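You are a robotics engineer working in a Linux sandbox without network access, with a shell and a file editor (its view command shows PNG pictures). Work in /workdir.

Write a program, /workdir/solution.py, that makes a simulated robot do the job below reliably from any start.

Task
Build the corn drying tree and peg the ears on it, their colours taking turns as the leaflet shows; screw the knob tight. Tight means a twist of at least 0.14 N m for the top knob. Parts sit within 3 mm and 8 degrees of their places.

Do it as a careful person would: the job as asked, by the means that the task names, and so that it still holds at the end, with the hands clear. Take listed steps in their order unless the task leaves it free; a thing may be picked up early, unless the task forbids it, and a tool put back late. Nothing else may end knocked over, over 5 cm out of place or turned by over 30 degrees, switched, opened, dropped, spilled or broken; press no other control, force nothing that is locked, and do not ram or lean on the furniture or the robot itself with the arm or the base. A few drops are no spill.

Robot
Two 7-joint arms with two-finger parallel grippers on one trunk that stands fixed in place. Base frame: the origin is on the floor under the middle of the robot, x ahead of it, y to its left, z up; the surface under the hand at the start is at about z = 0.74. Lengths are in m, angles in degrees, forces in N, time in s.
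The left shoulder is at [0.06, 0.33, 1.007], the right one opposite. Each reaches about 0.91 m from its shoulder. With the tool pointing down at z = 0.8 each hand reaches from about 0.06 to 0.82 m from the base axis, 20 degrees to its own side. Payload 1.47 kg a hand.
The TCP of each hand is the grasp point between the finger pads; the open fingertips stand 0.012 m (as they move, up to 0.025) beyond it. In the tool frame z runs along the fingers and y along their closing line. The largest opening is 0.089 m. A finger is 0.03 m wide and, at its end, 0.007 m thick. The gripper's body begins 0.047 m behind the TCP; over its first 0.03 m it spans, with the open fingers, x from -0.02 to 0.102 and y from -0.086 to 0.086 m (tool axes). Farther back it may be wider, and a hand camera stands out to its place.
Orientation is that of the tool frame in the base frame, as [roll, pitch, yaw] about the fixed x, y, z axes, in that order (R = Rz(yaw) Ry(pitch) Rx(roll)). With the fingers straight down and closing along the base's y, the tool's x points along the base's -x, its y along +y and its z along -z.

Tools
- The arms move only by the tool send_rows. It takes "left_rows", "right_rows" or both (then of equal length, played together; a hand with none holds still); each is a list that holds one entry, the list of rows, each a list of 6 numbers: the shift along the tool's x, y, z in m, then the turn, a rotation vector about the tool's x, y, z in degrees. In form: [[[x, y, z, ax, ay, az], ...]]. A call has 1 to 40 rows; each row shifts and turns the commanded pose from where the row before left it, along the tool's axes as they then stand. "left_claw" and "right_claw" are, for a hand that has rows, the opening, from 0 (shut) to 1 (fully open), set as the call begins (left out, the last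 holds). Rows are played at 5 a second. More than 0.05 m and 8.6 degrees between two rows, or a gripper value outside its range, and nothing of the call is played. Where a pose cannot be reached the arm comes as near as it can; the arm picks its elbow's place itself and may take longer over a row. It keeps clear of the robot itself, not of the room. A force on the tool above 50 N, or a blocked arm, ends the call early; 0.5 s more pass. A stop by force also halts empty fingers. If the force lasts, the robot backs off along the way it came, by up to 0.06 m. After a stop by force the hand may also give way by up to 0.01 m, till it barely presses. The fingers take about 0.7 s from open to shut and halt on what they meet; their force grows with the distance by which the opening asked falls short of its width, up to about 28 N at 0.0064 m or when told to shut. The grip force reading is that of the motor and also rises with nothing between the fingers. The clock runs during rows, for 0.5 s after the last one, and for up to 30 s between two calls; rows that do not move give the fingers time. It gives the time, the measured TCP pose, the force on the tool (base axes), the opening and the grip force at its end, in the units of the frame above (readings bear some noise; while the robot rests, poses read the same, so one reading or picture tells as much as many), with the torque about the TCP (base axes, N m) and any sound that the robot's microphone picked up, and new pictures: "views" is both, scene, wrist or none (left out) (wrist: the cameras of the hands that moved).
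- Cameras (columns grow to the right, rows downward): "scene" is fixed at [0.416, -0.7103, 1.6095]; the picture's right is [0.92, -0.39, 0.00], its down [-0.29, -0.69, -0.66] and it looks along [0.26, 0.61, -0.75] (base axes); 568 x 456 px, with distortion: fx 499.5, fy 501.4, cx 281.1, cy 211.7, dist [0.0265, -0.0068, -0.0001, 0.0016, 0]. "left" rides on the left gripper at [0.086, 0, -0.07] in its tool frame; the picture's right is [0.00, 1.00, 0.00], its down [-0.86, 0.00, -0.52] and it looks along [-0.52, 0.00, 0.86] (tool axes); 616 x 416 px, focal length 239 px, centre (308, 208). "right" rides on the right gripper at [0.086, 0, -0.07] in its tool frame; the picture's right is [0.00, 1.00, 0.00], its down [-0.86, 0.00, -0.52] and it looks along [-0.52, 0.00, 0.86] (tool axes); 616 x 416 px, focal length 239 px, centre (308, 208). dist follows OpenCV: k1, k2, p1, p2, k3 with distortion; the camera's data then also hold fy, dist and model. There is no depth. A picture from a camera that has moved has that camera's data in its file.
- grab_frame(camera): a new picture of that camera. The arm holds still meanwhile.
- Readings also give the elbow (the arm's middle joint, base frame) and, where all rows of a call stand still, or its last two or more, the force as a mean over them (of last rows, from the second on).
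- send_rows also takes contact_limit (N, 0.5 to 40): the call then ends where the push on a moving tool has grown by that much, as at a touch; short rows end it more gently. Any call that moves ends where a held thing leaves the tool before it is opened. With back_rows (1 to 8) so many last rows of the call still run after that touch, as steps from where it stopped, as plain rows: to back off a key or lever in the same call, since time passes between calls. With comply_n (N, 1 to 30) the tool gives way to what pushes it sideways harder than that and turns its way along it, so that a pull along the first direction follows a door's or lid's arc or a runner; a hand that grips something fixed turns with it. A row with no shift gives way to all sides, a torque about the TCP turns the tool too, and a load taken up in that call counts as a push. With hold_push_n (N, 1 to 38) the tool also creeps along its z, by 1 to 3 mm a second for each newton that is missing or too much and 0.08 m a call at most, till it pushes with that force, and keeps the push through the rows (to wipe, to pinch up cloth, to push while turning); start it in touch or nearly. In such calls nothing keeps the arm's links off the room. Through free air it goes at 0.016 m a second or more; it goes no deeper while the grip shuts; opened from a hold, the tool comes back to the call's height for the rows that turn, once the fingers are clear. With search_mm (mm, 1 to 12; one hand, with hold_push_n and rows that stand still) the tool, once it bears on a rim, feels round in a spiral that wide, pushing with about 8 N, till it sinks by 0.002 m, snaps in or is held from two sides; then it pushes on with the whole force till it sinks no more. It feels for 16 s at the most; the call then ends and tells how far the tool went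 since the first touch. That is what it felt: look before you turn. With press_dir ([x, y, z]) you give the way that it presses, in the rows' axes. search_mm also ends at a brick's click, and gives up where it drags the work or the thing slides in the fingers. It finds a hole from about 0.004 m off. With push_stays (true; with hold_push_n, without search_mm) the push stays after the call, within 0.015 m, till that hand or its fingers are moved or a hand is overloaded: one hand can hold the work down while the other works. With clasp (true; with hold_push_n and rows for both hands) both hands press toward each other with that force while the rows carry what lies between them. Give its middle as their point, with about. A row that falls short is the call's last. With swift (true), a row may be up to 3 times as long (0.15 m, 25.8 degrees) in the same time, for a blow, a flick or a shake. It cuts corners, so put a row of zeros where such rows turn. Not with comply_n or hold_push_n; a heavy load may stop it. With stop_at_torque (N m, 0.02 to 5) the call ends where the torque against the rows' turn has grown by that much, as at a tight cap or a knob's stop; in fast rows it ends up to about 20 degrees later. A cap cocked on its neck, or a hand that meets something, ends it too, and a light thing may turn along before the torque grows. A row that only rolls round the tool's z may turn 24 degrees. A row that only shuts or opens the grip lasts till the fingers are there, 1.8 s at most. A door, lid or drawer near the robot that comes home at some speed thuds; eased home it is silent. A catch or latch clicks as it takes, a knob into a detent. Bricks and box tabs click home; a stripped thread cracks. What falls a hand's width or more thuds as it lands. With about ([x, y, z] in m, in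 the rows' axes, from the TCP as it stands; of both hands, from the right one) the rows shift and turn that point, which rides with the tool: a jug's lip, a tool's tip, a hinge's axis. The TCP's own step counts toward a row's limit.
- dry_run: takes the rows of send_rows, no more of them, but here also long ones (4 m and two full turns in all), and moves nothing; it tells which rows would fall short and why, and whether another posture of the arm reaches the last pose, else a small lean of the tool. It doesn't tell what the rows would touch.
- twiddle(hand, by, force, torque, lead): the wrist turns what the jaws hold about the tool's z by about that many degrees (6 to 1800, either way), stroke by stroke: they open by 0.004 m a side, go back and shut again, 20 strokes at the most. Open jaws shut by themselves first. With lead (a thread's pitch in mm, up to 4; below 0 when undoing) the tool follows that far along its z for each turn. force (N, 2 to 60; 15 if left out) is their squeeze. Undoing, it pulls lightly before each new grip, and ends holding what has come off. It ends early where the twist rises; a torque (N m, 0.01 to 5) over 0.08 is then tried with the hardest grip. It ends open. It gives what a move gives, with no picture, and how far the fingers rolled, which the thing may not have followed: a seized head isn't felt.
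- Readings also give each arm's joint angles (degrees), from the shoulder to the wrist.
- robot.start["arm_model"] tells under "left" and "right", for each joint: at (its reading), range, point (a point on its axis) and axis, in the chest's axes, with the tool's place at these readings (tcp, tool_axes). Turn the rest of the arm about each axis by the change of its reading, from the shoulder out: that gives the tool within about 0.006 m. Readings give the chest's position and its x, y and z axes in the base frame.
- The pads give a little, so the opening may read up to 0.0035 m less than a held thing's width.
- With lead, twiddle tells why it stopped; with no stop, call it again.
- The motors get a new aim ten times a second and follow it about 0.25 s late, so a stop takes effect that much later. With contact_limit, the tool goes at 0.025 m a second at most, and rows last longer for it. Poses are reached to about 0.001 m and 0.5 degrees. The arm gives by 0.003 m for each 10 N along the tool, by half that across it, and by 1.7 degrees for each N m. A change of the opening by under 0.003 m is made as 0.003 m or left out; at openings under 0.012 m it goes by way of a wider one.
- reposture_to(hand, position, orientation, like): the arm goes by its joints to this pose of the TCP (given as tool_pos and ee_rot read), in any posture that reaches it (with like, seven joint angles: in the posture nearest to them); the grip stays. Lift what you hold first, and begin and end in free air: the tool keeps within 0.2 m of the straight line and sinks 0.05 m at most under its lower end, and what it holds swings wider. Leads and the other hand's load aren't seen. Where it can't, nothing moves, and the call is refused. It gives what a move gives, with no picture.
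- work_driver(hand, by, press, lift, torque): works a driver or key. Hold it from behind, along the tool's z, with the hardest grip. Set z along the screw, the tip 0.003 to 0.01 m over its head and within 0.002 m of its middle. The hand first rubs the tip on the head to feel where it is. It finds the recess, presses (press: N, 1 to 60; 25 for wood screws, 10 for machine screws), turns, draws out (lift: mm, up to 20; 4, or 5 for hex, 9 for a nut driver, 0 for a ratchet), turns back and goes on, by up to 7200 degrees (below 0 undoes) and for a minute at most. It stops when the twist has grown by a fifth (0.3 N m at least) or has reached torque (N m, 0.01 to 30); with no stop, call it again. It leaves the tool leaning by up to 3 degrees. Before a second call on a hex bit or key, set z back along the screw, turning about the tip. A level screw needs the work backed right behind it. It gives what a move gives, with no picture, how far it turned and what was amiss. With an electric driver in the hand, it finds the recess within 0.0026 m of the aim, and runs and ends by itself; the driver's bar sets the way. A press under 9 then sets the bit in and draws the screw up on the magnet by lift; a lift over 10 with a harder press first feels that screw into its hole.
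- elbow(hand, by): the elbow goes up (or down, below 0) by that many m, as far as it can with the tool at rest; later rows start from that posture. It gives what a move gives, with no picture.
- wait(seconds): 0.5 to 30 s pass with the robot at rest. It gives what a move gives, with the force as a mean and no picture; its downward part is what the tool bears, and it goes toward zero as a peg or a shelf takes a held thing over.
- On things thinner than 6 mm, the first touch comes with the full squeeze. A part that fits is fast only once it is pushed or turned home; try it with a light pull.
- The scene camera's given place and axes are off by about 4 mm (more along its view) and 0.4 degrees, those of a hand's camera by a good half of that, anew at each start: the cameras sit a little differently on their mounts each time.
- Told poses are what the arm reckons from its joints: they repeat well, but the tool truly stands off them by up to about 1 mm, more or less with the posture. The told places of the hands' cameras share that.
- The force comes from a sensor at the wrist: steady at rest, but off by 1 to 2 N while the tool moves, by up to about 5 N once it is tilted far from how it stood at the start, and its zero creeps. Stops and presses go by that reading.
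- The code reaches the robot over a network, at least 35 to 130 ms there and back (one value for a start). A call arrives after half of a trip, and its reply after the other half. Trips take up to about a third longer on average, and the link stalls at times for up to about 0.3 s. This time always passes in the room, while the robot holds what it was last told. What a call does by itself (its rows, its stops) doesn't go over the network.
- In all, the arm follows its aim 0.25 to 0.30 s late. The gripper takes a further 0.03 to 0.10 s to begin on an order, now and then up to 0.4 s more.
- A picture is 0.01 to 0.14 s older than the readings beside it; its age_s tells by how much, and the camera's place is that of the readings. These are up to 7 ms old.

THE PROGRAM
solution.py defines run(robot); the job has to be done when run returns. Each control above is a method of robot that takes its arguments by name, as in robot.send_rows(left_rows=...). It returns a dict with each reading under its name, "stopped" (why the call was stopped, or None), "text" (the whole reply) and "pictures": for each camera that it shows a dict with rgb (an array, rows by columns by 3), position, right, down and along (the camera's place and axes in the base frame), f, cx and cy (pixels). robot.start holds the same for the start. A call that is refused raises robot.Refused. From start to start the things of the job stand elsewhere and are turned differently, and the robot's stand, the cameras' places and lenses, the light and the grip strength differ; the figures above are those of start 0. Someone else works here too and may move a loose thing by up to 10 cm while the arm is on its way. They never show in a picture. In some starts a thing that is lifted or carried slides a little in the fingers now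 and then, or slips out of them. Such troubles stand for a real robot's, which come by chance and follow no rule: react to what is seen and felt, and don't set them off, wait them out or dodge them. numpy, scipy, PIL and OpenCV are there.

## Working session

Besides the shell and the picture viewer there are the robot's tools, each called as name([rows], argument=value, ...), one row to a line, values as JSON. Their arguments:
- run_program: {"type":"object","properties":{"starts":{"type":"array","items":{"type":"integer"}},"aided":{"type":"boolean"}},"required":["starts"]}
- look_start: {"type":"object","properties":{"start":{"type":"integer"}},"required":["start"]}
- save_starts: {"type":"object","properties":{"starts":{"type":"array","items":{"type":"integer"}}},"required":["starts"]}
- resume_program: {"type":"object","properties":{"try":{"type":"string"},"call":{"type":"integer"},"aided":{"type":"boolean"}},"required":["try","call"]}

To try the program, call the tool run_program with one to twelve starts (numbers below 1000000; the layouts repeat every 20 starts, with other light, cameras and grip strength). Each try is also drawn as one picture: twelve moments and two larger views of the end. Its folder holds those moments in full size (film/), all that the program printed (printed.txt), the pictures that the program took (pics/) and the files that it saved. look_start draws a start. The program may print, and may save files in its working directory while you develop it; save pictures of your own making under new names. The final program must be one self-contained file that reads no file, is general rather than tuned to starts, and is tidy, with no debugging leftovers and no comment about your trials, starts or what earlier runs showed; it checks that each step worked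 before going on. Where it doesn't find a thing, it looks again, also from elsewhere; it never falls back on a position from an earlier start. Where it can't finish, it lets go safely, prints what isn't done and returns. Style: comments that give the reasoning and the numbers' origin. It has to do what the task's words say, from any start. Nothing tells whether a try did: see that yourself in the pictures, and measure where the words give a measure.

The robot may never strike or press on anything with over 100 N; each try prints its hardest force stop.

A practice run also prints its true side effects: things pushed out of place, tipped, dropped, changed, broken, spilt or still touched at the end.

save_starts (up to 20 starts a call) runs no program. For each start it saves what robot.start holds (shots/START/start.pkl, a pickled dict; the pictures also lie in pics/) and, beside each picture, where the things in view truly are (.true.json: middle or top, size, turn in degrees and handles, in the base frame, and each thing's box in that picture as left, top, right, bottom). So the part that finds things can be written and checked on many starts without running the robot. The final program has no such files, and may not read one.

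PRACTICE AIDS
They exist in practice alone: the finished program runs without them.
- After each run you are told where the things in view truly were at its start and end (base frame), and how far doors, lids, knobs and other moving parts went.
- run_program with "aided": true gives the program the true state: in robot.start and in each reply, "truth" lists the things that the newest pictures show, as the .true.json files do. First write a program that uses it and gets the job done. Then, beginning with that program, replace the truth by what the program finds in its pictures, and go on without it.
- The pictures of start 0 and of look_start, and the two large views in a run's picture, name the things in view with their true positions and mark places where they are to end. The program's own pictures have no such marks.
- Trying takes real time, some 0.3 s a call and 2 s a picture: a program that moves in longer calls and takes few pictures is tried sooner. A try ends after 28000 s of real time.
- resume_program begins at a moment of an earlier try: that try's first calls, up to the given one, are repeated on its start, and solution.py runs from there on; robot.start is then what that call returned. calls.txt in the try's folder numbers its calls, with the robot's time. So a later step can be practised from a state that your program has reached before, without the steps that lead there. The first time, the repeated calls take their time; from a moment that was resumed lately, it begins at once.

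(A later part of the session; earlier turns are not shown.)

run_program(starts=[140,142,144,147,150,157,158,159], aided=true)

```text
start 140: the program ran to its end; ended at 280 s after 100 calls; force stops 0; side effects: none; picture: runs/017_start140/film.png
truly, at the start (base frame, m): drying tree foot middle [0.616, -0.098, 0.827], turned -176.0 degrees; short spacer middle [0.448, -0.064, 0.754], turned -91.0 degrees; large peg wheel middle [0.538, -0.357, 0.758], turned -91.0 degrees; yellow corn ear middle [0.78, 0.364, 0.772], turned 71.0 degrees; red corn ear middle [0.514, 0.212, 0.776], turned -110.0 degrees; yellow corn ear middle [0.781, 0.256, 0.772], turned 32.0 degrees; red corn ear middle [0.444, 0.369, 0.772], turned -14.0 degrees; yellow corn ear middle [0.462, 0.127, 0.776], turned 112.0 degrees; red corn ear middle [0.595, 0.22, 0.776], turned -90.0 degrees; yellow corn ear middle [0.627, 0.386, 0.772], turned 38.0 degrees; red corn ear middle [0.595, 0.154, 0.776], turned -90.0 degrees; long spacer middle [0.445, -0.177, 0.774], turned -91.0 degrees; small peg wheel middle [0.72, -0.36, 0.758], turned -91.0 degrees; purple corn ear middle [0.784, 0.196, 0.772], turned -3.0 degrees; cream corn ear middle [0.634, 0.295, 0.776], turned 119.0 degrees; purple corn ear middle [0.513, 0.278, 0.776], turned -67.0 degrees
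truly, at the end (base frame, m): drying tree foot middle [0.616, -0.098, 0.827], turned -176.0 degrees; short spacer middle [0.616, -0.098, 0.767], turned -108.0 degrees; large peg wheel middle [0.617, -0.098, 0.791], turned -70.0 degrees; yellow corn ear middle [0.78, 0.364, 0.772], turned 71.0 degrees; red corn ear middle [0.514, 0.212, 0.776], turned -110.0 degrees; yellow corn ear middle [0.781, 0.256, 0.772], turned 32.0 degrees; red corn ear middle [0.444, 0.369, 0.772], turned -14.0 degrees; yellow corn ear middle [0.462, 0.127, 0.776], turned 112.0 degrees; red corn ear middle [0.595, 0.22, 0.776], turned -90.0 degrees; yellow corn ear middle [0.627, 0.386, 0.772], turned 38.0 degrees; red corn ear middle [0.595, 0.154, 0.776], turned -90.0 degrees; long spacer middle [0.616, -0.098, 0.833], turned -91.0 degrees; small peg wheel middle [0.617, -0.098, 0.877], turned -40.0 degrees; purple corn ear middle [0.784, 0.196, 0.772], turned -3.0 degrees; cream corn ear middle [0.634, 0.295, 0.776], turned 119.0 degrees; purple corn ear middle [0.513, 0.278, 0.776], turned -67.0 degrees
DROP washer [ 0.5  -0.11  0.9 ] 162.9
Mishap: dev
DROP knob [ 0.47 -0.02  0.87] 226.2
Mishap: dev
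Not done: the tree lacks 4 x yellow ear, 4 x red ear, 3 x purple ear, 3 x cream ear
real 388 cpu 34 pics 40

start 142: the program ran to its end; ended at 342 s after 107 calls; force stops 0; side effects: none; picture: runs/017_start142/film.png
truly, at the start (base frame, m): drying tree foot middle [0.571, -0.033, 0.827], turned -98.0 degrees; short spacer middle [0.338, -0.044, 0.754], turned -92.0 degrees; large peg wheel middle [0.439, -0.341, 0.758], turned -89.0 degrees; yellow corn ear middle [0.625, 0.286, 0.776], turned -90.0 degrees; red corn ear middle [0.416, 0.232, 0.776], turned -63.0 degrees; yellow corn ear middle [0.681, 0.257, 0.772], turned 25.0 degrees; red corn ear middle [0.408, 0.36, 0.772], turned -78.0 degrees; yellow corn ear middle [0.379, 0.136, 0.776], turned -176.0 degrees; red corn ear middle [0.685, 0.319, 0.772], turned 9.0 degrees; yellow corn ear middle [0.566, 0.4, 0.772], turned -139.0 degrees; red corn ear middle [0.495, 0.154, 0.776], turned -90.0 degrees; long spacer middle [0.333, -0.157, 0.774], turned -92.0 degrees; small peg wheel middle [0.621, -0.339, 0.758], turned -89.0 degrees; purple corn ear middle [0.614, 0.17, 0.776], turned 66.0 degrees; cream corn ear middle [0.568, 0.246, 0.776], turned 134.0 degrees; purple corn ear middle [0.47, 0.365, 0.772], turned 101.0 degrees
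truly, at the end (base frame, m): drying tree foot middle [0.571, -0.033, 0.827], turned -98.0 degrees; short spacer middle [0.571, -0.033, 0.767], turned -91.0 degrees; large peg wheel middle [0.571, -0.032, 0.791], turned -60.0 degrees; yellow corn ear middle [0.625, 0.286, 0.776], turned -90.0 degrees; red corn ear middle [0.416, 0.232, 0.776], turned -63.0 degrees; yellow corn ear middle [0.681, 0.257, 0.772], turned 25.0 degrees; red corn ear middle [0.408, 0.36, 0.772], turned -78.0 degrees; yellow corn ear middle [0.379, 0.136, 0.776], turned -176.0 degrees; red corn ear middle [0.685, 0.319, 0.772], turned 9.0 degrees; long spacer middle [0.571, -0.033, 0.833], turned -108.0 degrees; small peg wheel middle [0.571, -0.032, 0.877], turned -30.0 degrees; purple corn ear middle [0.614, 0.17, 0.776], turned 66.0 degrees; purple corn ear middle [0.47, 0.365, 0.772], turned 101.0 degrees; cream corn ear middle [0.4, 0.296, 0.776], turned 0.0 degrees; purple corn ear middle [0.43, 0.154, 0.776], turned -90.0 degrees; cream corn ear middle [0.545, 0.13, 0.776], turned -172.0 degrees
DROP knob [ 0.41 -0.    0.89] 202.4
Mishap: dev
Not done: the tree lacks 4 x yellow ear, 4 x red ear, 3 x purple ear, 3 x cream ear
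real 503 cpu 55 pics 41

start 144: the program ran to its end; ended at 755 s after 207 calls; force stops 0; side effects: none; picture: runs/017_start144/film.png
truly, at the start (base frame, m): drying tree foot middle [0.606, -0.058, 0.827], turned -2.0 degrees; short spacer middle [0.41, 0.032, 0.754], turned -93.0 degrees; large peg wheel middle [0.488, -0.319, 0.758], turned -93.0 degrees; yellow corn ear middle [0.657, 0.271, 0.776], turned 18.0 degrees; red corn ear middle [0.437, 0.429, 0.772], turned -17.0 degrees; yellow corn ear middle [0.668, 0.361, 0.776], turned -62.0 degrees; red corn ear middle [0.489, 0.398, 0.772], turned 91.0 degrees; yellow corn ear middle [0.415, 0.204, 0.776], turned -90.0 degrees; red corn ear middle [0.545, 0.27, 0.776], turned -90.0 degrees; yellow corn ear middle [0.548, 0.427, 0.772], turned -70.0 degrees; red corn ear middle [0.545, 0.204, 0.776], turned -90.0 degrees; long spacer middle [0.405, -0.081, 0.774], turned -93.0 degrees; small peg wheel middle [0.67, -0.328, 0.758], turned -93.0 degrees; purple corn ear middle [0.73, 0.279, 0.772], turned 141.0 degrees; cream corn ear middle [0.545, 0.336, 0.776], turned -90.0 degrees; purple corn ear middle [0.4, 0.297, 0.776], turned 73.0 degrees
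truly, at the end (base frame, m): drying tree foot middle [0.606, -0.058, 0.827], turned -2.0 degrees; short spacer middle [0.606, -0.059, 0.767], turned -91.0 degrees; large peg wheel middle [0.606, -0.059, 0.791], turned -60.0 degrees; yellow corn ear middle [0.657, 0.271, 0.776], turned 18.0 degrees; yellow corn ear middle [0.668, 0.361, 0.776], turned -62.0 degrees; red corn ear middle [0.489, 0.398, 0.772], turned 91.0 degrees; yellow corn ear middle [0.415, 0.204, 0.776], turned -90.0 degrees; red corn ear middle [0.545, 0.27, 0.776], turned -90.0 degrees; yellow corn ear middle [0.548, 0.427, 0.772], turned -70.0 degrees; red corn ear middle [0.545, 0.204, 0.776], turned -90.0 degrees; long spacer middle [0.606, -0.059, 0.833], turned -99.0 degrees; small peg wheel middle [0.606, -0.059, 0.877], turned -90.0 degrees; purple corn ear middle [0.73, 0.279, 0.772], turned 141.0 degrees; cream corn ear middle [0.545, 0.336, 0.776], turned -90.0 degrees; cream corn ear middle [0.498, 0.277, 0.776], turned -80.0 degrees; cream corn ear middle [0.649, 0.213, 0.776], turned -25.0 degrees
DROP long spacer [ 0.44 -0.08  0.88] 114.7
Mishap: dev
DROP washer [ 0.5  -0.04  0.91] 204.7
Mishap: dev
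DROP knob [0.5  0.02 0.9 ] 270.1
Mishap: dev
Mishap: the knob is no longer where it was
Mishap: the fingers did not close on the knob
Mishap: the knob is no longer where it was
Not done: the tree lacks 4 x yellow ear, 4 x red ear, 3 x purple ear, 3 x cream ear
real 941 cpu 190 pics 103

start 147: the program ran to its end; ended at 379 s after 127 calls; force stops 0; side effects: none; picture: runs/017_start147/film.png
truly, at the start (base frame, m): drying tree foot middle [0.562, 0.094, 0.827], turned 175.0 degrees; short spacer middle [0.403, 0.034, 0.754], turned -96.0 degrees; large peg wheel middle [0.488, -0.26, 0.758], turned -90.0 degrees; yellow corn ear middle [0.734, 0.461, 0.772], turned 164.0 degrees; red corn ear middle [0.428, 0.337, 0.776], turned 166.0 degrees; yellow corn ear middle [0.638, 0.337, 0.776], turned 99.0 degrees; red corn ear middle [0.383, 0.457, 0.772], turned -7.0 degrees; yellow corn ear middle [0.415, 0.254, 0.776], turned -90.0 degrees; red corn ear middle [0.545, 0.32, 0.776], turned -90.0 degrees; yellow corn ear middle [0.602, 0.41, 0.776], turned -59.0 degrees; red corn ear middle [0.674, 0.23, 0.776], turned 38.0 degrees; long spacer middle [0.391, -0.079, 0.774], turned -96.0 degrees; small peg wheel middle [0.67, -0.26, 0.758], turned -90.0 degrees; purple corn ear middle [0.687, 0.369, 0.776], turned 88.0 degrees; cream corn ear middle [0.595, 0.49, 0.772], turned -74.0 degrees; purple corn ear middle [0.481, 0.466, 0.772], turned 116.0 degrees
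truly, at the end (base frame, m): drying tree foot middle [0.562, 0.094, 0.827], turned 175.0 degrees; large peg wheel middle [0.563, 0.094, 0.791], turned -65.0 degrees; yellow corn ear middle [0.734, 0.461, 0.772], turned 164.0 degrees; red corn ear middle [0.428, 0.337, 0.776], turned 166.0 degrees; yellow corn ear middle [0.638, 0.337, 0.776], turned 99.0 degrees; red corn ear middle [0.383, 0.457, 0.772], turned -7.0 degrees; yellow corn ear middle [0.415, 0.254, 0.776], turned -90.0 degrees; red corn ear middle [0.545, 0.32, 0.776], turned -90.0 degrees; yellow corn ear middle [0.602, 0.41, 0.776], turned -59.0 degrees; red corn ear middle [0.674, 0.23, 0.776], turned 38.0 degrees; long spacer middle [0.562, 0.094, 0.833], turned -107.0 degrees; small peg wheel middle [0.563, 0.093, 0.877], turned -65.0 degrees; purple corn ear middle [0.687, 0.369, 0.776], turned 88.0 degrees; cream corn ear middle [0.595, 0.49, 0.772], turned -74.0 degrees; purple corn ear middle [0.481, 0.466, 0.772], turned 116.0 degrees; cream corn ear middle [0.517, 0.382, 0.776], turned 57.0 degrees
Mishap: the right hand was stopped: stopped in row 4 (right hand): the held thing left the tool; the commanded pose is now the measured one
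DROP long spacer [ 0.44 -0.03  0.9 ] 159.3
Mishap: dev
DROP washer [0.45 0.01 0.89] 259.4
Mishap: dev
DROP knob [0.45 0.09 0.9 ] 325.7
Mishap: dev
Not done: the tree lacks 4 x yellow ear, 4 x red ear, 3 x purple ear, 3 x cream ear
real 531 cpu 56 pics 55

start 150: the program ran to its end; ended at 283 s after 93 calls; force stops 0; side effects: none; picture: runs/017_start150/film.png
truly, at the start (base frame, m): drying tree foot middle [0.593, 0.016, 0.827], turned 48.0 degrees; short spacer middle [0.408, 0.077, 0.754], turned -92.0 degrees; large peg wheel middle [0.49, -0.273, 0.758], turned -90.0 degrees; yellow corn ear middle [0.735, 0.272, 0.772], turned -153.0 degrees; red corn ear middle [0.481, 0.468, 0.772], turned -42.0 degrees; yellow corn ear middle [0.61, 0.32, 0.776], turned -90.0 degrees; red corn ear middle [0.455, 0.374, 0.776], turned 120.0 degrees; yellow corn ear middle [0.415, 0.254, 0.776], turned -90.0 degrees; red corn ear middle [0.545, 0.32, 0.776], turned -90.0 degrees; yellow corn ear middle [0.61, 0.386, 0.776], turned -90.0 degrees; red corn ear middle [0.661, 0.24, 0.776], turned -163.0 degrees; long spacer middle [0.404, -0.036, 0.774], turned -92.0 degrees; small peg wheel middle [0.672, -0.275, 0.758], turned -90.0 degrees; purple corn ear middle [0.699, 0.458, 0.772], turned 97.0 degrees; cream corn ear middle [0.572, 0.493, 0.772], turned 4.0 degrees; purple corn ear middle [0.525, 0.37, 0.776], turned 171.0 degrees
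truly, at the end (base frame, m): drying tree foot middle [0.593, 0.016, 0.827], turned 48.0 degrees; large peg wheel middle [0.594, 0.016, 0.791], turned -75.0 degrees; yellow corn ear middle [0.735, 0.272, 0.772], turned -153.0 degrees; red corn ear middle [0.481, 0.468, 0.772], turned -42.0 degrees; yellow corn ear middle [0.61, 0.32, 0.776], turned -90.0 degrees; red corn ear middle [0.455, 0.374, 0.776], turned 120.0 degrees; yellow corn ear middle [0.415, 0.254, 0.776], turned -90.0 degrees; red corn ear middle [0.545, 0.32, 0.776], turned -90.0 degrees; yellow corn ear middle [0.61, 0.386, 0.776], turned -90.0 degrees; red corn ear middle [0.661, 0.24, 0.776], turned -163.0 degrees; long spacer middle [0.594, 0.016, 0.833], turned -106.0 degrees; small peg wheel middle [0.594, 0.015, 0.877], turned -75.0 degrees; purple corn ear middle [0.699, 0.458, 0.772], turned 97.0 degrees; cream corn ear middle [0.572, 0.493, 0.772], turned 4.0 degrees; purple corn ear middle [0.525, 0.37, 0.776], turned 171.0 degrees; cream corn ear middle [0.366, 0.439, 0.772], turned -58.0 degrees
DROP knob [0.46 0.1  0.89] 194.6
Mishap: dev
Not done: the tree lacks 4 x yellow ear, 4 x red ear, 3 x purple ear, 3 x cream ear
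real 412 cpu 30 pics 36

start 157: the program ran to its end; ended at 503 s after 139 calls; force stops 0; side effects: none; picture: runs/017_start157/film.png
truly, at the start (base frame, m): drying tree foot middle [0.684, -0.128, 0.827], turned 5.0 degrees; short spacer middle [0.447, -0.061, 0.754], turned -81.0 degrees; large peg wheel middle [0.539, -0.428, 0.758], turned -91.0 degrees; yellow corn ear middle [0.71, 0.117, 0.776], turned 141.0 degrees; red corn ear middle [0.578, 0.164, 0.776], turned 163.0 degrees; yellow corn ear middle [0.777, 0.231, 0.772], turned -66.0 degrees; red corn ear middle [0.421, 0.323, 0.772], turned 104.0 degrees; yellow corn ear middle [0.465, 0.104, 0.776], turned -90.0 degrees; red corn ear middle [0.782, 0.129, 0.772], turned 162.0 degrees; yellow corn ear middle [0.66, 0.236, 0.776], turned -90.0 degrees; red corn ear middle [0.607, 0.091, 0.776], turned -146.0 degrees; long spacer middle [0.466, -0.172, 0.774], turned -81.0 degrees; small peg wheel middle [0.721, -0.43, 0.758], turned -91.0 degrees; purple corn ear middle [0.72, 0.258, 0.776], turned -91.0 degrees; cream corn ear middle [0.624, 0.313, 0.772], turned -107.0 degrees; purple corn ear middle [0.511, 0.18, 0.776], turned 55.0 degrees
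truly, at the end (base frame, m): drying tree foot middle [0.624, -0.095, 0.827], turned 16.0 degrees; short spacer middle [0.624, -0.095, 0.767], turned -68.0 degrees; large peg wheel middle [0.625, -0.095, 0.791], turned -55.0 degrees; yellow corn ear middle [0.71, 0.117, 0.776], turned 141.0 degrees; red corn ear middle [0.578, 0.164, 0.776], turned 163.0 degrees; yellow corn ear middle [0.777, 0.231, 0.772], turned -66.0 degrees; red corn ear middle [0.421, 0.323, 0.772], turned 104.0 degrees; yellow corn ear middle [0.465, 0.104, 0.776], turned -90.0 degrees; red corn ear middle [0.782, 0.129, 0.772], turned 162.0 degrees; yellow corn ear middle [0.66, 0.236, 0.776], turned -90.0 degrees; red corn ear middle [0.607, 0.091, 0.776], turned -146.0 degrees; long spacer middle [0.624, -0.095, 0.833], turned -84.0 degrees; small peg wheel middle [0.625, -0.095, 0.877], turned -55.0 degrees; purple corn ear middle [0.72, 0.258, 0.776], turned -91.0 degrees; purple corn ear middle [0.511, 0.18, 0.776], turned 55.0 degrees; cream corn ear middle [0.517, 0.332, 0.772], turned 101.0 degrees
DROP short spacer [ 0.54 -0.08  0.91] 77.0
Mishap: dev
DROP knob [ 0.49 -0.03  0.89] 263.9
Mishap: dev
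Mishap: no knob can be brought to the tree
Mishap: no knob can be brought to the tree
Mishap: no knob can be brought to the tree
Mishap: no knob can be brought to the tree
Not done: the tree lacks 4 x yellow ear, 4 x red ear, 1 x knob, 3 x purple ear, 3 x cream ear
Not done: the knob is not tight.
real 681 cpu 157 pics 76

start 158: the program ran to its end; ended at 472 s after 134 calls; force stops 0; side effects: none; picture: runs/017_start158/film.png
truly, at the start (base frame, m): drying tree foot middle [0.602, -0.139, 0.827], turned 7.0 degrees; short spacer middle [0.402, -0.06, 0.754], turned -85.0 degrees; large peg wheel middle [0.493, -0.417, 0.758], turned -90.0 degrees; yellow corn ear middle [0.713, 0.311, 0.772], turned 167.0 degrees; red corn ear middle [0.482, 0.261, 0.776], turned -77.0 degrees; yellow corn ear middle [0.73, 0.228, 0.772], turned 136.0 degrees; red corn ear middle [0.535, 0.216, 0.776], turned 9.0 degrees; yellow corn ear middle [0.415, 0.104, 0.776], turned -90.0 degrees; red corn ear middle [0.545, 0.17, 0.776], turned -90.0 degrees; yellow corn ear middle [0.54, 0.327, 0.772], turned 28.0 degrees; red corn ear middle [0.522, 0.095, 0.776], turned 160.0 degrees; long spacer middle [0.411, -0.172, 0.774], turned -85.0 degrees; small peg wheel middle [0.675, -0.418, 0.758], turned -90.0 degrees; purple corn ear middle [0.673, 0.211, 0.776], turned 18.0 degrees; cream corn ear middle [0.613, 0.299, 0.772], turned 159.0 degrees; purple corn ear middle [0.368, 0.293, 0.772], turned 146.0 degrees
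truly, at the end (base frame, m): drying tree foot middle [0.594, -0.132, 0.827], turned 4.0 degrees; short spacer middle [0.594, -0.131, 0.767], turned -69.0 degrees; large peg wheel middle [0.594, -0.131, 0.791], turned -55.0 degrees; yellow corn ear middle [0.713, 0.311, 0.772], turned 167.0 degrees; red corn ear middle [0.482, 0.261, 0.776], turned -77.0 degrees; yellow corn ear middle [0.73, 0.228, 0.772], turned 136.0 degrees; red corn ear middle [0.535, 0.216, 0.776], turned 9.0 degrees; yellow corn ear middle [0.415, 0.104, 0.776], turned -90.0 degrees; red corn ear middle [0.545, 0.17, 0.776], turned -90.0 degrees; yellow corn ear middle [0.54, 0.327, 0.772], turned 28.0 degrees; red corn ear middle [0.522, 0.095, 0.776], turned 160.0 degrees; long spacer middle [0.594, -0.131, 0.833], turned -82.0 degrees; small peg wheel middle [0.593, -0.131, 0.877], turned -55.0 degrees; purple corn ear middle [0.673, 0.211, 0.776], turned 18.0 degrees; cream corn ear middle [0.613, 0.299, 0.772], turned 159.0 degrees; purple corn ear middle [0.368, 0.293, 0.772], turned 146.0 degrees
DROP washer [ 0.45 -0.12  0.89] 177.4
Mishap: dev
DROP knob [ 0.48 -0.06  0.9 ] 240.8
Mishap: dev
Mishap: no knob can be brought to the tree
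Mishap: no knob can be brought to the tree
Mishap: no knob can be brought to the tree
Mishap: no knob can be brought to the tree
Not done: the tree lacks 4 x yellow ear, 4 x red ear, 1 x knob, 3 x purple ear, 3 x cream ear
Not done: the knob is not tight.
real 620 cpu 112 pics 77

start 159: the program ran to its end; ended at 431 s after 116 calls; force stops 0; side effects: none; picture: runs/017_start159/film.png
truly, at the start (base frame, m): drying tree foot middle [0.718, -0.088, 0.827], turned -58.0 degrees; short spacer middle [0.504, -0.06, 0.754], turned -99.0 degrees; large peg wheel middle [0.588, -0.41, 0.758], turned -90.0 degrees; yellow corn ear middle [0.826, 0.258, 0.772], turned 23.0 degrees; red corn ear middle [0.562, 0.196, 0.776], turned 85.0 degrees; yellow corn ear middle [0.765, 0.295, 0.772], turned -158.0 degrees; red corn ear middle [0.626, 0.173, 0.776], turned -125.0 degrees; yellow corn ear middle [0.515, 0.104, 0.776], turned -90.0 degrees; red corn ear middle [0.832, 0.16, 0.772], turned -102.0 degrees; yellow corn ear middle [0.666, 0.312, 0.772], turned -78.0 degrees; red corn ear middle [0.714, 0.078, 0.776], turned 50.0 degrees; long spacer middle [0.486, -0.171, 0.774], turned -99.0 degrees; small peg wheel middle [0.77, -0.41, 0.758], turned -90.0 degrees; purple corn ear middle [0.762, 0.144, 0.776], turned -29.0 degrees; cream corn ear middle [0.693, 0.258, 0.776], turned -166.0 degrees; purple corn ear middle [0.461, 0.264, 0.772], turned -67.0 degrees
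truly, at the end (base frame, m): drying tree foot middle [0.655, -0.065, 0.827], turned -62.0 degrees; large peg wheel middle [0.655, -0.065, 0.791], turned -55.0 degrees; yellow corn ear middle [0.826, 0.258, 0.772], turned 23.0 degrees; red corn ear middle [0.562, 0.196, 0.776], turned 85.0 degrees; yellow corn ear middle [0.765, 0.295, 0.772], turned -158.0 degrees; red corn ear middle [0.626, 0.173, 0.776], turned -125.0 degrees; yellow corn ear middle [0.515, 0.104, 0.776], turned -90.0 degrees; red corn ear middle [0.832, 0.16, 0.772], turned -102.0 degrees; yellow corn ear middle [0.666, 0.312, 0.772], turned -78.0 degrees; red corn ear middle [0.714, 0.078, 0.776], turned 50.0 degrees; long spacer middle [0.655, -0.065, 0.833], turned -90.0 degrees; small peg wheel middle [0.655, -0.065, 0.877], turned -55.0 degrees; purple corn ear middle [0.762, 0.144, 0.776], turned -29.0 degrees; cream corn ear middle [0.693, 0.258, 0.776], turned -166.0 degrees; purple corn ear middle [0.461, 0.264, 0.772], turned -67.0 degrees; cream corn ear middle [0.56, 0.329, 0.772], turned -45.0 degrees
DROP knob [ 0.56 -0.03  0.9 ] 197.2
Mishap: dev
Mishap: the knob is no longer where it was
Not done: the tree lacks 4 x yellow ear, 4 x red ear, 3 x purple ear, 3 x cream ear
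real 579 cpu 94 pics 53
```

```bash
cd /workdir && cat build.sh && wc -l src/*.py && ls && ls tries 2>/dev/null | tail -20
```

```text
#!/bin/sh
# ./build.sh [final]
cat src/*.py > lib_dev.py
if [ "$1" = final ]; then cat src/*.py > solution.py; else cat src/*.py $1 dev/hook.py > solution.py; fi
python3 -m py_compile solution.py && wc -l solution.py
  267 src/10_head.py
  249 src/20_view.py
  248 src/30_find.py
  245 src/40_arm.py
  165 src/50_plan.py
  214 src/60_scene.py
  358 src/70_job.py
 1746 total
__pycache__
build.sh
dev
lib_dev.py
pics
runs
shots
solution.py
src
start0
summ.py
v
```

```bash
cd /workdir && cat src/10_head.py src/20_view.py
```

```text
"""Builds the corn drying tree and pegs the ears on it, in the leaflet's order.

Leaflet: foot, short spacer, large wheel, 4 yellow and 4 red ears in turn, long
spacer, small wheel, washer, knob, 3 purple and 3 cream ears in turn.

One hand works at a time, whichever has the easier reach. Things are found by laying
their known outlines over the hand cameras' pictures. Each is looked at again just
before it is taken, in the fingers, and after it is let go, and is felt into its
seat. After any mishap the whole table is looked over afresh.
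Lengths are in m and angles in degrees, in the base frame unless said otherwise.
"""
import itertools
from collections import Counter
from dataclasses import dataclass, field, replace
from functools import cached_property, partial

import cv2
import numpy as np
from scipy.spatial import KDTree
from scipy.spatial.transform import Rotation

MM = 0.001
UP = np.array([0.0, 0.0, 1.0])

# ---------------------------------------------------------------------------
# The kit. Sizes are measured from calibrated hand camera pictures.
# ---------------------------------------------------------------------------
TABLE = 0.74                    # from the robot's description
TRAY, RIM = 4 * MM, 10 * MM     # a tray's floor and its rim over the table
# Turned shapes as (height, radius) in mm. A wheel's entry is its hub.
PROFILES = {kind: np.array(points) * MM for kind, points in {
    "ear": [(0, 11.8), (3, 13.3), (8, 14.6), (14, 15.1), (22, 15.25), (32, 14.9),
            (42, 13.8), (50, 12.2), (57, 9.8), (63.5, 6.2)],
    "short spacer": [(0, 12.8), (20, 12.8)],
    "long spacer": [(0, 12.75), (60, 12.75)],
    "washer": [(0, 11.7), (10, 11.7)],
    "knob": [(0, 8.2), (8.5, 14.6), (19.5, 14.6), (24.2, 10)],
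    "knob's neck": [(0, 8.2), (8.5, 8.2)],
    "knob's head": [(8.5, 14.6), (19.5, 14.6), (24.2, 10)],
    "large wheel": [(0, 16), (26, 16)],
    "small wheel": [(0, 16), (26, 16)],
    "foot": [(0, 85), (8, 85)],
    "rod": [(17, 3.9), (171, 3.9), (174, 2.6)],
    "peg": [(0, 3), (16, 3), (20, 1.2)],
}.items()}
WHEELS = {"large wheel": (8, 98 * MM), "small wheel": (6, 58 * MM)}  # pegs, their circle
BORE_RADIUS = 4.5 * MM         # under a chamfer 1 mm deep
PAD_HEIGHT, PAD_RADIUS, PEG_LENGTH, SPOKE_HALF_WIDTH = 8 * MM, 11 * MM, 20 * MM, 3.6 * MM
# Each part's underside over the table once stacked: the foot rises to 17 mm at
# the rod, and the parts' heights add up from there.
SEATS = {"short spacer": 17 * MM, "large wheel": 37 * MM, "long spacer": 63 * MM,
         "small wheel": 123 * MM, "washer": 149 * MM, "knob": 159 * MM}
ROD_TOP = TABLE + 174 * MM
THREAD_PITCH = 1.25             # mm, that of an M8 rod
THREAD_LENGTH = 7.5 * MM        # the knob stands so far over its seat before it is turned
UPRIGHT = 25.0                  # a thing that leans more than this has fallen over
PROPPED = {"short spacer": [35], "washer": [35], "knob": [35, 150]}     # leans against a rim
EAR_COLOURS = {"large wheel": ("yellow", "red"), "small wheel": ("purple", "cream")}
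# Tones as (lightness, redness, yellowness), see View: that of the table's wood, and
# each thing's difference from it with the spread that light and shade give it.
WOOD_TONE = np.array([4.96, 0.64, 0.64], np.float32)
TONES = {"red ear": ((-0.7, 0.83, -0.25), (0.5, 0.35, 0.2)),
         "yellow ear": ((-0.15, 0.08, 0.83), (0.5, 0.18, 0.3)),
         "purple ear": ((-0.85, -0.17, -0.92), (0.5, 0.2, 0.24)),
         "cream ear": ((0.0, -0.34, -0.14), (0.5, 0.12, 0.12)),
         "short spacer": ((-0.6, -0.1, -0.24), (0.5, 0.15, 0.14)),
         "long spacer": ((-0.7, -0.08, -0.2), (0.5, 0.15, 0.14)),
         "lying spacer": ((-0.45, 0.04, -0.16), (0.3, 0.16, 0.14)),     # its side is lit
         "washer": ((-0.1, -0.15, 0.6), (0.7, 0.28, 0.42)),
         "knob": ((-0.7, -0.48, -0.51), (0.5, 0.12, 0.12)),
         "foot": ((-0.55, -0.46, -0.52), (0.5, 0.12, 0.12)),
         "large wheel": ((0.1, -0.12, -0.05), (0.6, 0.15, 0.15)),
         "small wheel": ((0.1, -0.12, -0.05), (0.6, 0.15, 0.15))}
SEEN = 0.33                     # support from which a match counts; chance gives about 0.2
FOUND = 0.5                     # share of a thing's edges that a true fit finds at the least
SEATED = 0.58                   # the same on the tree, whose other parts lend edges by chance

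# ---------------------------------------------------------------------------
# The hand, in the tool frame (from the robot's description and its pictures).
# ---------------------------------------------------------------------------
FULL_OPENING = 0.0888
CAMERA_PLACE = np.array([0.0858, 0.0, -0.0707])
CAMERA_AXES = np.array([[0, 1, 0], [-0.856, 0, -0.517], [-0.517, 0, 0.856]]).T


class Trouble(Exception):
    """A step did not work out; it may be tried again after a fresh look."""


def unit(vector):
    return vector / np.maximum(np.linalg.norm(vector, axis=-1, keepdims=True), 1e-12)


def level(angle):
    """Level unit vector(s) at the given angle(s) from the base's x."""
    angle = np.radians(angle)
    return np.stack([np.cos(angle), np.sin(angle), np.zeros_like(angle)], axis=-1)


def bearing(vector):
    return float(np.degrees(np.arctan2(vector[1], vector[0])))


def wrap(angle, period=360.0):
    return (angle + period / 2) % period - period / 2


def turn(rotation_vector):
    return Rotation.from_rotvec(rotation_vector, degrees=True).as_matrix()


def at_height(point, z):
    return np.array([point[0], point[1], z])


def apart(a, b):
    """Distance seen from above."""
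    return float(np.hypot(a[0] - b[0], a[1] - b[1]))


def grid(centre, radius, step):
    """Points that cover a level disc."""
    steps = np.arange(-(radius // step), radius // step + 1) * step
    offsets = np.stack(np.meshgrid(steps, steps, [0.0]), axis=-1).reshape(-1, 3)
    return centre + offsets[np.linalg.norm(offsets, axis=1) <= radius]


def ring(centre, axis, radius, count):
    first = unit(np.cross(axis, [0.3, 0.9, 0.1]))
    angles = np.arange(count) * 2 * np.pi / count
    return centre + radius * (np.outer(np.cos(angles), first)
                              + np.outer(np.sin(angles), np.cross(axis, first)))


def tool_axes(heading, tilt):
    """Tool frame with a level closing line. The camera stands out toward `heading`;
    a positive `tilt` points the fingers that way and brings the camera over them."""
    ahead, (cosine, sine, _) = level(heading), level(tilt)
    return np.array([cosine * ahead + sine * UP, level(heading - 90), sine * ahead - cosine * UP]).T


def finger_advance(opening):
    """The fingers swing on 55 mm links, so they stand farther out as they close."""
    sideways = 35.5 * MM - (FULL_OPENING - opening) / 2
    return np.sqrt((55 * MM) ** 2 - sideways ** 2) - 42 * MM


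def finger_drop(tilt):
    """Lowest finger corner under the TCP: tips 25 mm beyond it, 30 mm wide."""
    tilt = np.radians(tilt)
    return 25 * MM * np.cos(tilt) + 15 * MM * abs(np.sin(tilt))


def least_height(tilt, floor):
    """The lowest that the TCP may go with the fingers over the floor, and with the
    camera and the box on the hand's back (see hand_boxes) over the trays' rims."""
    cosine, sine, _ = level(tilt)
    body_drop = max(-113 * sine - 56 * cosine, 62 * sine - 72 * cosine) * MM
    return max(floor + finger_drop(tilt), TABLE + 15 * MM + body_drop)


def hand_boxes(opening):
    """The hand as boxes [box, low or high, xyz]; the first two are the fingers."""
    y, z = opening / 2 / MM, finger_advance(opening) / MM
    paired = [((-15.5, y, z - 30), (15.5, y + 9, z + 12)),      # finger
              ((-19, y - 1, -55), (19, y + 14, z - 29)),        # its pivot
              ((-8, y + 14, -55), (8, y + 24, z - 33)),         # outer link, as steps
              ((-8, y + 24, -60), (8, y + 35, z - 40)),
              ((-8, y + 35, -80), (8, y + 50, z - 47))]
    boxes = []
    for low, high in paired:
        boxes += [(low, high), ((low[0], -high[1], low[2]), (high[0], -low[1], high[2]))]
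    boxes += [((-28, -54, -150), (28, 54, -46)),                # housing
              ((-62, -20, -135), (-28, 20, -72)),               # box on its back
              ((70, -18, -102), (113, 18, -56)),                # camera
              ((28, -8, -150), (80, 8, -88)),                   # camera strut
              ((-50, -50, -190), (50, 50, -150)),               # force sensor
              ((-65, -65, -310), (65, 65, -190))]               # wrist
    return np.array(boxes) * MM


@dataclass(eq=False)
class Thing:
    """A part and its pose: `base` is the middle of its underside, `axis` its own up."""
    kind: str
    base: np.ndarray
    axis: np.ndarray = field(default_factory=UP.copy)
    yaw: float = 0.0            # bearing of a wheel's first spoke
    colour: str = ""            # of an ear
    score: float = 0.0          # how well the pictures bear it out, 0 to 1
    upset: bool = False         # it may have fallen, and come to rest any way up
    off_rim: float = None       # bearing away from a rim that the fingers have met beside it

    @property
    def name(self):
        return f"{self.colour} {self.kind}".strip()

    @property
    def height(self):
        return PROFILES[self.kind][-1, 0]

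    @property
    def radius(self):
        return PROFILES[self.kind][:, 1].max()

    @property
    def middle(self):
        return self.base + self.axis * self.height / 2

    @property
    def lean(self):
        return float(np.degrees(np.arccos(np.clip(self.axis[2], -1, 1))))

    @property
    def lying(self):
        return UPRIGHT < self.lean < 180 - UPRIGHT

    @property
    def extent(self):
        """Heights of its lowest and its highest point."""
        heights, spans = PROFILES[self.kind].T * level(self.lean)[:2, None]
        return self.base[2] + min(heights - spans), self.base[2] + max(heights + spans)

    def laid(self, direction, lean=90):
        """This standing thing, tipped over in the same place."""
        tipped = self.moved(np.zeros(3), turn(lean * level(direction + 90)), self.middle)
        return tipped.moved((self.base[2] - tipped.extent[0]) * UP)

    def reversed(self):
        return replace(self, axis=-self.axis, base=self.base + self.height * self.axis)

    def spokes(self):
        """A wheel's spoke directions."""
        count = WHEELS[self.kind][0]
        flat = level(self.yaw + np.arange(count) * 360 / count)
        return unit(flat - np.outer(flat @ self.axis, self.axis))

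    def pads(self):
        """Where ears stand on a wheel."""
        return self.base + PAD_HEIGHT * self.axis + WHEELS[self.kind][1] * self.spokes()

    def moved(self, shift, rotation=np.eye(3), about=None):
        about = self.base if about is None else about
        return replace(self, base=about + shift + rotation @ (self.base - about),
                       axis=rotation @ self.axis, yaw=bearing(rotation @ level(self.yaw)))

    @cached_property
    def surface(self):
        """Points on the thing, for keeping the hand clear of it."""
        heights, radii = PROFILES[self.kind].T
        if self.lean > UPRIGHT:
            along = np.linspace(heights[0], heights[-1], 2 + int(self.height / (9 * MM)))
        else:       # what lies under the widest ring is out of harm's way
            along = heights[np.flatnonzero(radii == radii.max())[-1]:]
        rings = [(self.base + height * self.axis, np.interp(height, heights, radii))
                 for height in along]
        if self.kind == "foot":
            rings.append((self.base + SEATS["short spacer"] * UP, self.radius / 2))
        if self.kind in WHEELS:
            for pad, spoke in zip(self.pads(), self.spokes()):
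                rings += [(pad, PAD_RADIUS), (pad + PEG_LENGTH * self.axis, 3 * MM)]
                rings += [(pad - inward * spoke, SPOKE_HALF_WIDTH)
                          for inward in np.arange(22 * MM, WHEELS[self.kind][1] - 20 * MM, 15 * MM)]
        return np.vstack([ring(centre, self.axis, radius, 4 + int(radius / (1.8 * MM)))
                          for centre, radius in rings])


# ---------------------------------------------------------------------------
# Pictures and outlines
# ---------------------------------------------------------------------------
# From red, green and blue. Hue is stressed: it parts things better than light does.
TO_TONES = np.array([[0.5, 2, 0], [0.5, -2, 1.5], [0, 0, -1.5]], np.float32)


class View:
    """One hand camera picture. `mount` is the camera's offset from its given place
    in the tool frame, shared by all its pictures."""

    def __init__(self, picture, opening, mount):
        axes = np.array([picture["right"], picture["down"], picture["along"]]).T
        self.tool_axes = Rotation.from_matrix(axes @ CAMERA_AXES.T).as_matrix()
        self.tool_place = np.array(picture["position"]) - self.tool_axes @ CAMERA_PLACE
        self.opening, self.mount, self.focal = opening, mount, picture["f"]
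        self.centre = np.array([picture["cx"], picture["cy"]]) - 0.5  # to pixel middles
        # Logarithms make tones alike in light and shade; the 16 keeps grain in the
        # dark from counting.
        self.light = cv2.GaussianBlur(np.asarray(picture["rgb"], np.float32), (0, 0), 0.7) + 16
        self.tones = np.log(self.light) @ TO_TONES
        self.clear = self._beside_hand()
        self.tones -= self._table_tone()
        self.grain = self._edge_directions()

    @property
    def eye(self):
        return self.from_tool(CAMERA_PLACE + self.mount)

    def project(self, points):
        local = (points - self.eye) @ (self.tool_axes @ CAMERA_AXES)
        return self.centre + self.focal * local[..., :2] / np.maximum(local[..., 2:], 5 * MM)

    def overlooks(self, points):
        """Flatter than 40 degrees, things hide each other too much."""
        return unit(self.eye - points)[..., 2] > 0.64

    def from_tool(self, points):
        return self.tool_place + points @ self.tool_axes.T

    def _blank(self, mask, points, margin):
        hull = cv2.convexHull(self.project(points).round().astype(np.int32))
        cv2.fillConvexPoly(mask, hull, 0)
        cv2.polylines(mask, [hull], True, 0, 2 * margin)

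    def _beside_hand(self):
        mask = np.zeros(self.tones.shape[:2], np.float32)
        mask[3:-3, 3:-3] = 1
        for low, high in hand_boxes(self.opening)[:11]:     # fingers, links, housing
            corners = np.array(list(itertools.product(*zip(low, high))))
            corners[:, 2] = np.maximum(corners[:, 2], -70 * MM)  # the rest is out of sight
            self._blank(mask, self.from_tool(corners), 2)
        return mask

    def _table_tone(self):
        """The wood serves as the reference for exposure and colour cast."""
        pixels = self.project(grid(np.array([0.6, 0, TABLE]), 0.6, 10 * MM))
        tones = sample(self.tones, pixels)[sample(self.clear, pixels) > 0.99]
        wood = tones[(np.abs(tones - WOOD_TONE)[:, 1:] < 0.25).all(axis=1)]
        return np.median(wood, axis=0) if len(wood) > 30 else WOOD_TONE

    def _edge_directions(self):
        """Cosine and sine of twice each pixel's edge normal, fading out on faint edges."""
        across, down = (cv2.Sobel(self.tones, -1, dx, 1 - dx, scale=1 / 8) for dx in (1, 0))
        xx, yy, xy = (cv2.GaussianBlur((a * b).sum(axis=2), (0, 0), 0.8)
                      for a, b in ((across, across), (down, down), (across, down)))
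        return np.dstack([xx - yy, 2 * xy]) / (xx + yy + 0.03 ** 2)[..., None]

    def clear_of(self, things):
        """1 where neither the hand nor one of the things is in the picture."""
        mask = self.clear.copy()
        for thing in things:
            self._blank(mask, contour(thing, self.eye, 32), 2)
        return mask


def sample(image, pixels):
    """Image values at pixel places of any shape; 0 outside the image."""
    flat = np.clip(pixels, -1e4, 1e4).astype(np.float32).reshape(-1, 2)
    padded = np.zeros((len(flat) // 256 + 1, 256, 2), np.float32)   # remap wants a 2-D map
    padded.reshape(-1, 2)[:len(flat)] = flat
    values = cv2.remap(image, padded, None, cv2.INTER_LINEAR)
    channels = image.shape[2:]
    return values.reshape(-1, *channels)[:len(flat)].reshape(*pixels.shape[:-1], *channels)


def contour(thing, eye, count):
    """Evenly spread points on a turned shape that form its outline from `eye`."""
    heights, radii = PROFILES[thing.kind].T
    sight = eye - thing.base
    eye_height = sight @ thing.axis
    toward = sight - eye_height * thing.axis + [1e-7, 0, 0]
    eye_radius = np.linalg.norm(toward)
    toward /= eye_radius
    # On each cone of the profile the line of sight grazes at one angle round the
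    # axis; between two cones the outline runs along their common rim.
    slopes = np.diff(radii) / np.diff(heights)
    grazing = (radii[:-1] + slopes * (eye_height - heights[:-1])) / eye_radius
    angles = np.r_[0.0 if eye_height > heights[0] else np.pi,
                   np.arccos(np.clip(grazing, -1, 1)),
                   np.pi if eye_height > heights[-1] else 0.0]
    arcs = np.linspace(angles[:-1], angles[1:], 17, axis=1).ravel()
    rims = np.repeat(np.arange(len(heights)), 17)
    on_outline = np.flatnonzero((arcs > 1e-6) & (arcs < np.pi - 1e-6))
    keep = slice(on_outline[0] - 1, on_outline[-1] + 2)
    arcs, rims = np.r_[arcs[keep], -arcs[keep][::-1]], np.r_[rims[keep], rims[keep][::-1]]
    points = (thing.base + np.outer(heights[rims], thing.axis)
              + np.outer(radii[rims] * np.cos(arcs), toward)
              + np.outer(radii[rims] * np.sin(arcs), np.cross(thing.axis, toward)))
    run = np.r_[0, np.cumsum(np.linalg.norm(np.diff(unit(points - eye), axis=0), axis=1))]
    wanted = (np.arange(count) + 0.5) / count * run[-1]
    return np.column_stack([np.interp(wanted, run, column) for column in points.T])


def closed(points):
    """A closed line as rows of (point, direction)."""
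    return np.stack([points, unit(np.roll(points, -1, 0) - np.roll(points, 1, 0))], axis=1)


def straight(start, end, count):
    points = np.linspace(start, end, count)
    return np.stack([points, np.broadcast_to(unit(points[-1] - points[0]), points.shape)], axis=1)


def wheel_edges(wheel):
    """Edges of the upper faces of a wheel's spokes and pads."""
    reach = WHEELS[wheel.kind][1]
    pad = closed(ring(np.array([reach, 0, PAD_HEIGHT]), UP, PAD_RADIUS, 20))
    pieces = [pad[pad[:, 0, 0] > reach - 0.85 * PAD_RADIUS]]
    for y in (-SPOKE_HALF_WIDTH, SPOKE_HALF_WIDTH):
        pieces.append(straight([20 * MM, y, PAD_HEIGHT], [reach - 13 * MM, y, PAD_HEIGHT],
                               round((reach - 33 * MM) / (4 * MM))))
    arm = np.vstack(pieces)
    spokes = wheel.spokes()
    frames = np.stack([spokes, np.cross(wheel.axis, spokes),
                       np.broadcast_to(wheel.axis, spokes.shape)], axis=1)
    edges = (arm[None] @ frames[:, None]).reshape(-1, 2, 3)
    edges[:, 0] += wheel.base
    return edges


def knob_edges(knob, eye):
    """Its outline is nearly a ball's: the top face, or else the neck, tells how it lies."""
    lines = [contour(replace(knob, kind="knob's head"), eye, 60)]
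    eye_height = (eye - knob.base) @ knob.axis
    if eye_height > knob.height:
        lines.append(ring(knob.reversed().base, knob.axis, PROFILES["knob"][-1, 1], 30))
    else:
        lines.append(contour(replace(knob, kind="knob's neck"), eye, 24))
    if eye_height < 0:
        lines.append(ring(knob.base, knob.axis, BORE_RADIUS, 24))
    return np.vstack([closed(line) for line in lines])


def finger_edges(view):
    """The fingers' straight outline edges (measured in mm with the jaws open)."""
    pieces = []
    for side in (1, -1):
        for start, end, count in (((11, 0, 10.4), (-11, 0, 10.4), 14),       # pad's end
                                  ((-14.3, 0, 6), (-14.3, 0, -22), 20),      # pad's far side
                                  ((15, 2.5, 10.5), (15, 6, 10.5), 8),       # tip
                                  ((15, 7.75, 7), (15, 7.75, -4), 12),       # back, thin part
                                  ((15, 8.7, -10), (15, 8.7, -26), 16)):     # back, thick part
            ends = np.array([start, end]) * MM + [0, view.opening / 2, finger_advance(view.opening)]
            pieces.append(straight(*view.from_tool(ends * [1, side, 1]), count))
    return np.vstack(pieces)


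def edges_of(thing, view):
    """The edges by which a thing is placed exactly."""
    if thing.kind in WHEELS:
        return wheel_edges(thing)
    if thing.kind == "foot":
        return np.vstack([closed(contour(thing, view.eye, 120)),
                          closed(contour(replace(thing, kind="rod"), view.eye, 60))])
    if thing.kind == "knob":
        return knob_edges(thing, view.eye)
    if thing.kind == "peg":
        return closed(contour(thing, view.eye, 20))
    lines = [closed(contour(thing, view.eye, 72))]
    for end, side in ((-1, thing), (0, thing.reversed())):
        face = side.base + side.height * side.axis
        if (view.eye - face) @ side.axis < 0:
            continue
        lines.append(closed(ring(face, side.axis, PROFILES[thing.kind][end, 1], 20)))
        if thing.kind != "ear":     # a bore, and what shows of its far end
            lines.append(closed(ring(face - MM * side.axis, side.axis, BORE_RADIUS, 16)))
            far_end = closed(ring(side.base + MM * side.axis, side.axis, BORE_RADIUS, 32))
            rays = view.eye - far_end[:, 0]
            exits = far_end[:, 0] + rays * (side.height - MM) / (rays @ side.axis)[:, None]
            lines.append(far_end[np.linalg.norm(exits - face, axis=1) < BORE_RADIUS])
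    return np.vstack(lines)


def to_pixels(view, edges):
    """Pixel places and unit normals of edge points."""
    pixels = view.project(edges[..., 0, :])
    along = unit(view.project(edges[..., 0, :] + 0.1 * MM * edges[..., 1, :]) - pixels)
    return pixels, along[..., ::-1] * [1, -1]


def nearest_steps(view, pixels, normals, reach):
    """Offset (pixels) and height of the clearest tone step along each normal."""
    offsets = np.arange(-reach - 1.5, reach + 1.51, 0.5)
    light = sample(view.light, pixels[:, None] + normals[:, None] * offsets[:, None]) + 1
    # Ratios to the mean stand in for the logarithm, which draws a step to its dark side.
    tones = light / light.mean(axis=1, keepdims=True) @ TO_TONES
    steps, offsets = np.linalg.norm(tones[:, 4:] - tones[:, :-4], axis=2), offsets[3:-3]
    before, here, after = steps[:, :-2], steps[:, 1:-1], steps[:, 2:]
    peaks = here * (here >= before) * (here > after)
    best = np.argmax(peaks * np.exp(-0.5 * (offsets / reach) ** 2), axis=1)
    before, here, after, peak = (values[np.arange(len(best)), best]
                                 for values in (before, here, after, peaks))
    between = 0.25 * (before - after) / np.minimum(before - 2 * here + after, -1e-6)
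    return offsets[best] + np.clip(between, -0.25, 0.25), peak


def refine(sightings, about, spread, reaches):
    """Finds the small shift and turn about a point that lay model edges on tone steps.

    `sightings(shift, rotation)` lists (view, edges, mask); `spread` is the likely size
    of the shift's and the turn's parts; `reaches` are the search ranges in pixels,
    coarse to fine. Also returns how many edge points lie on a step, and are visible."""
    spread, scaled = np.asarray(spread, float), np.zeros(6)
    nudges = np.diag(0.01 * spread)[:, None]

    def motion():
        return (scaled * spread)[:3], turn((scaled * spread)[3:])

    for reach in reaches:
        found = []
        for view, edges, mask in sightings(*motion()):
            pixels, normals = to_pixels(view, edges)
            nudged = view.project(edges[:, 0] + nudges[..., :3]
                                  + np.cross(np.radians(nudges[..., 3:]), edges[:, 0] - about))
            found.append((((nudged - pixels) * normals).sum(axis=2).T / 0.01,
                          *nearest_steps(view, pixels, normals, reach), sample(mask, pixels) > 0.99))
        slopes, offsets, steps, visible = (np.concatenate(part) for part in zip(*found))
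        trust = visible * np.clip(steps / 0.12 - 0.25, 0, 1)    # grain makes steps of 0.03
        update = np.zeros(6)
        for _ in range(5):      # reweighted least squares, so that stray steps lose their say
            weights = trust / (1 + ((offsets - slopes @ update) / (0.3 * reach)) ** 2)
            update = np.linalg.solve(slopes.T * weights @ slopes + np.eye(6),
                                     slopes.T * weights @ offsets - scaled)
        scaled += update
    on_step = (trust > 0.25) & (np.abs(offsets - slopes @ update) < 1.0)
    return *motion(), np.array([on_step.sum(), visible.sum()])
```

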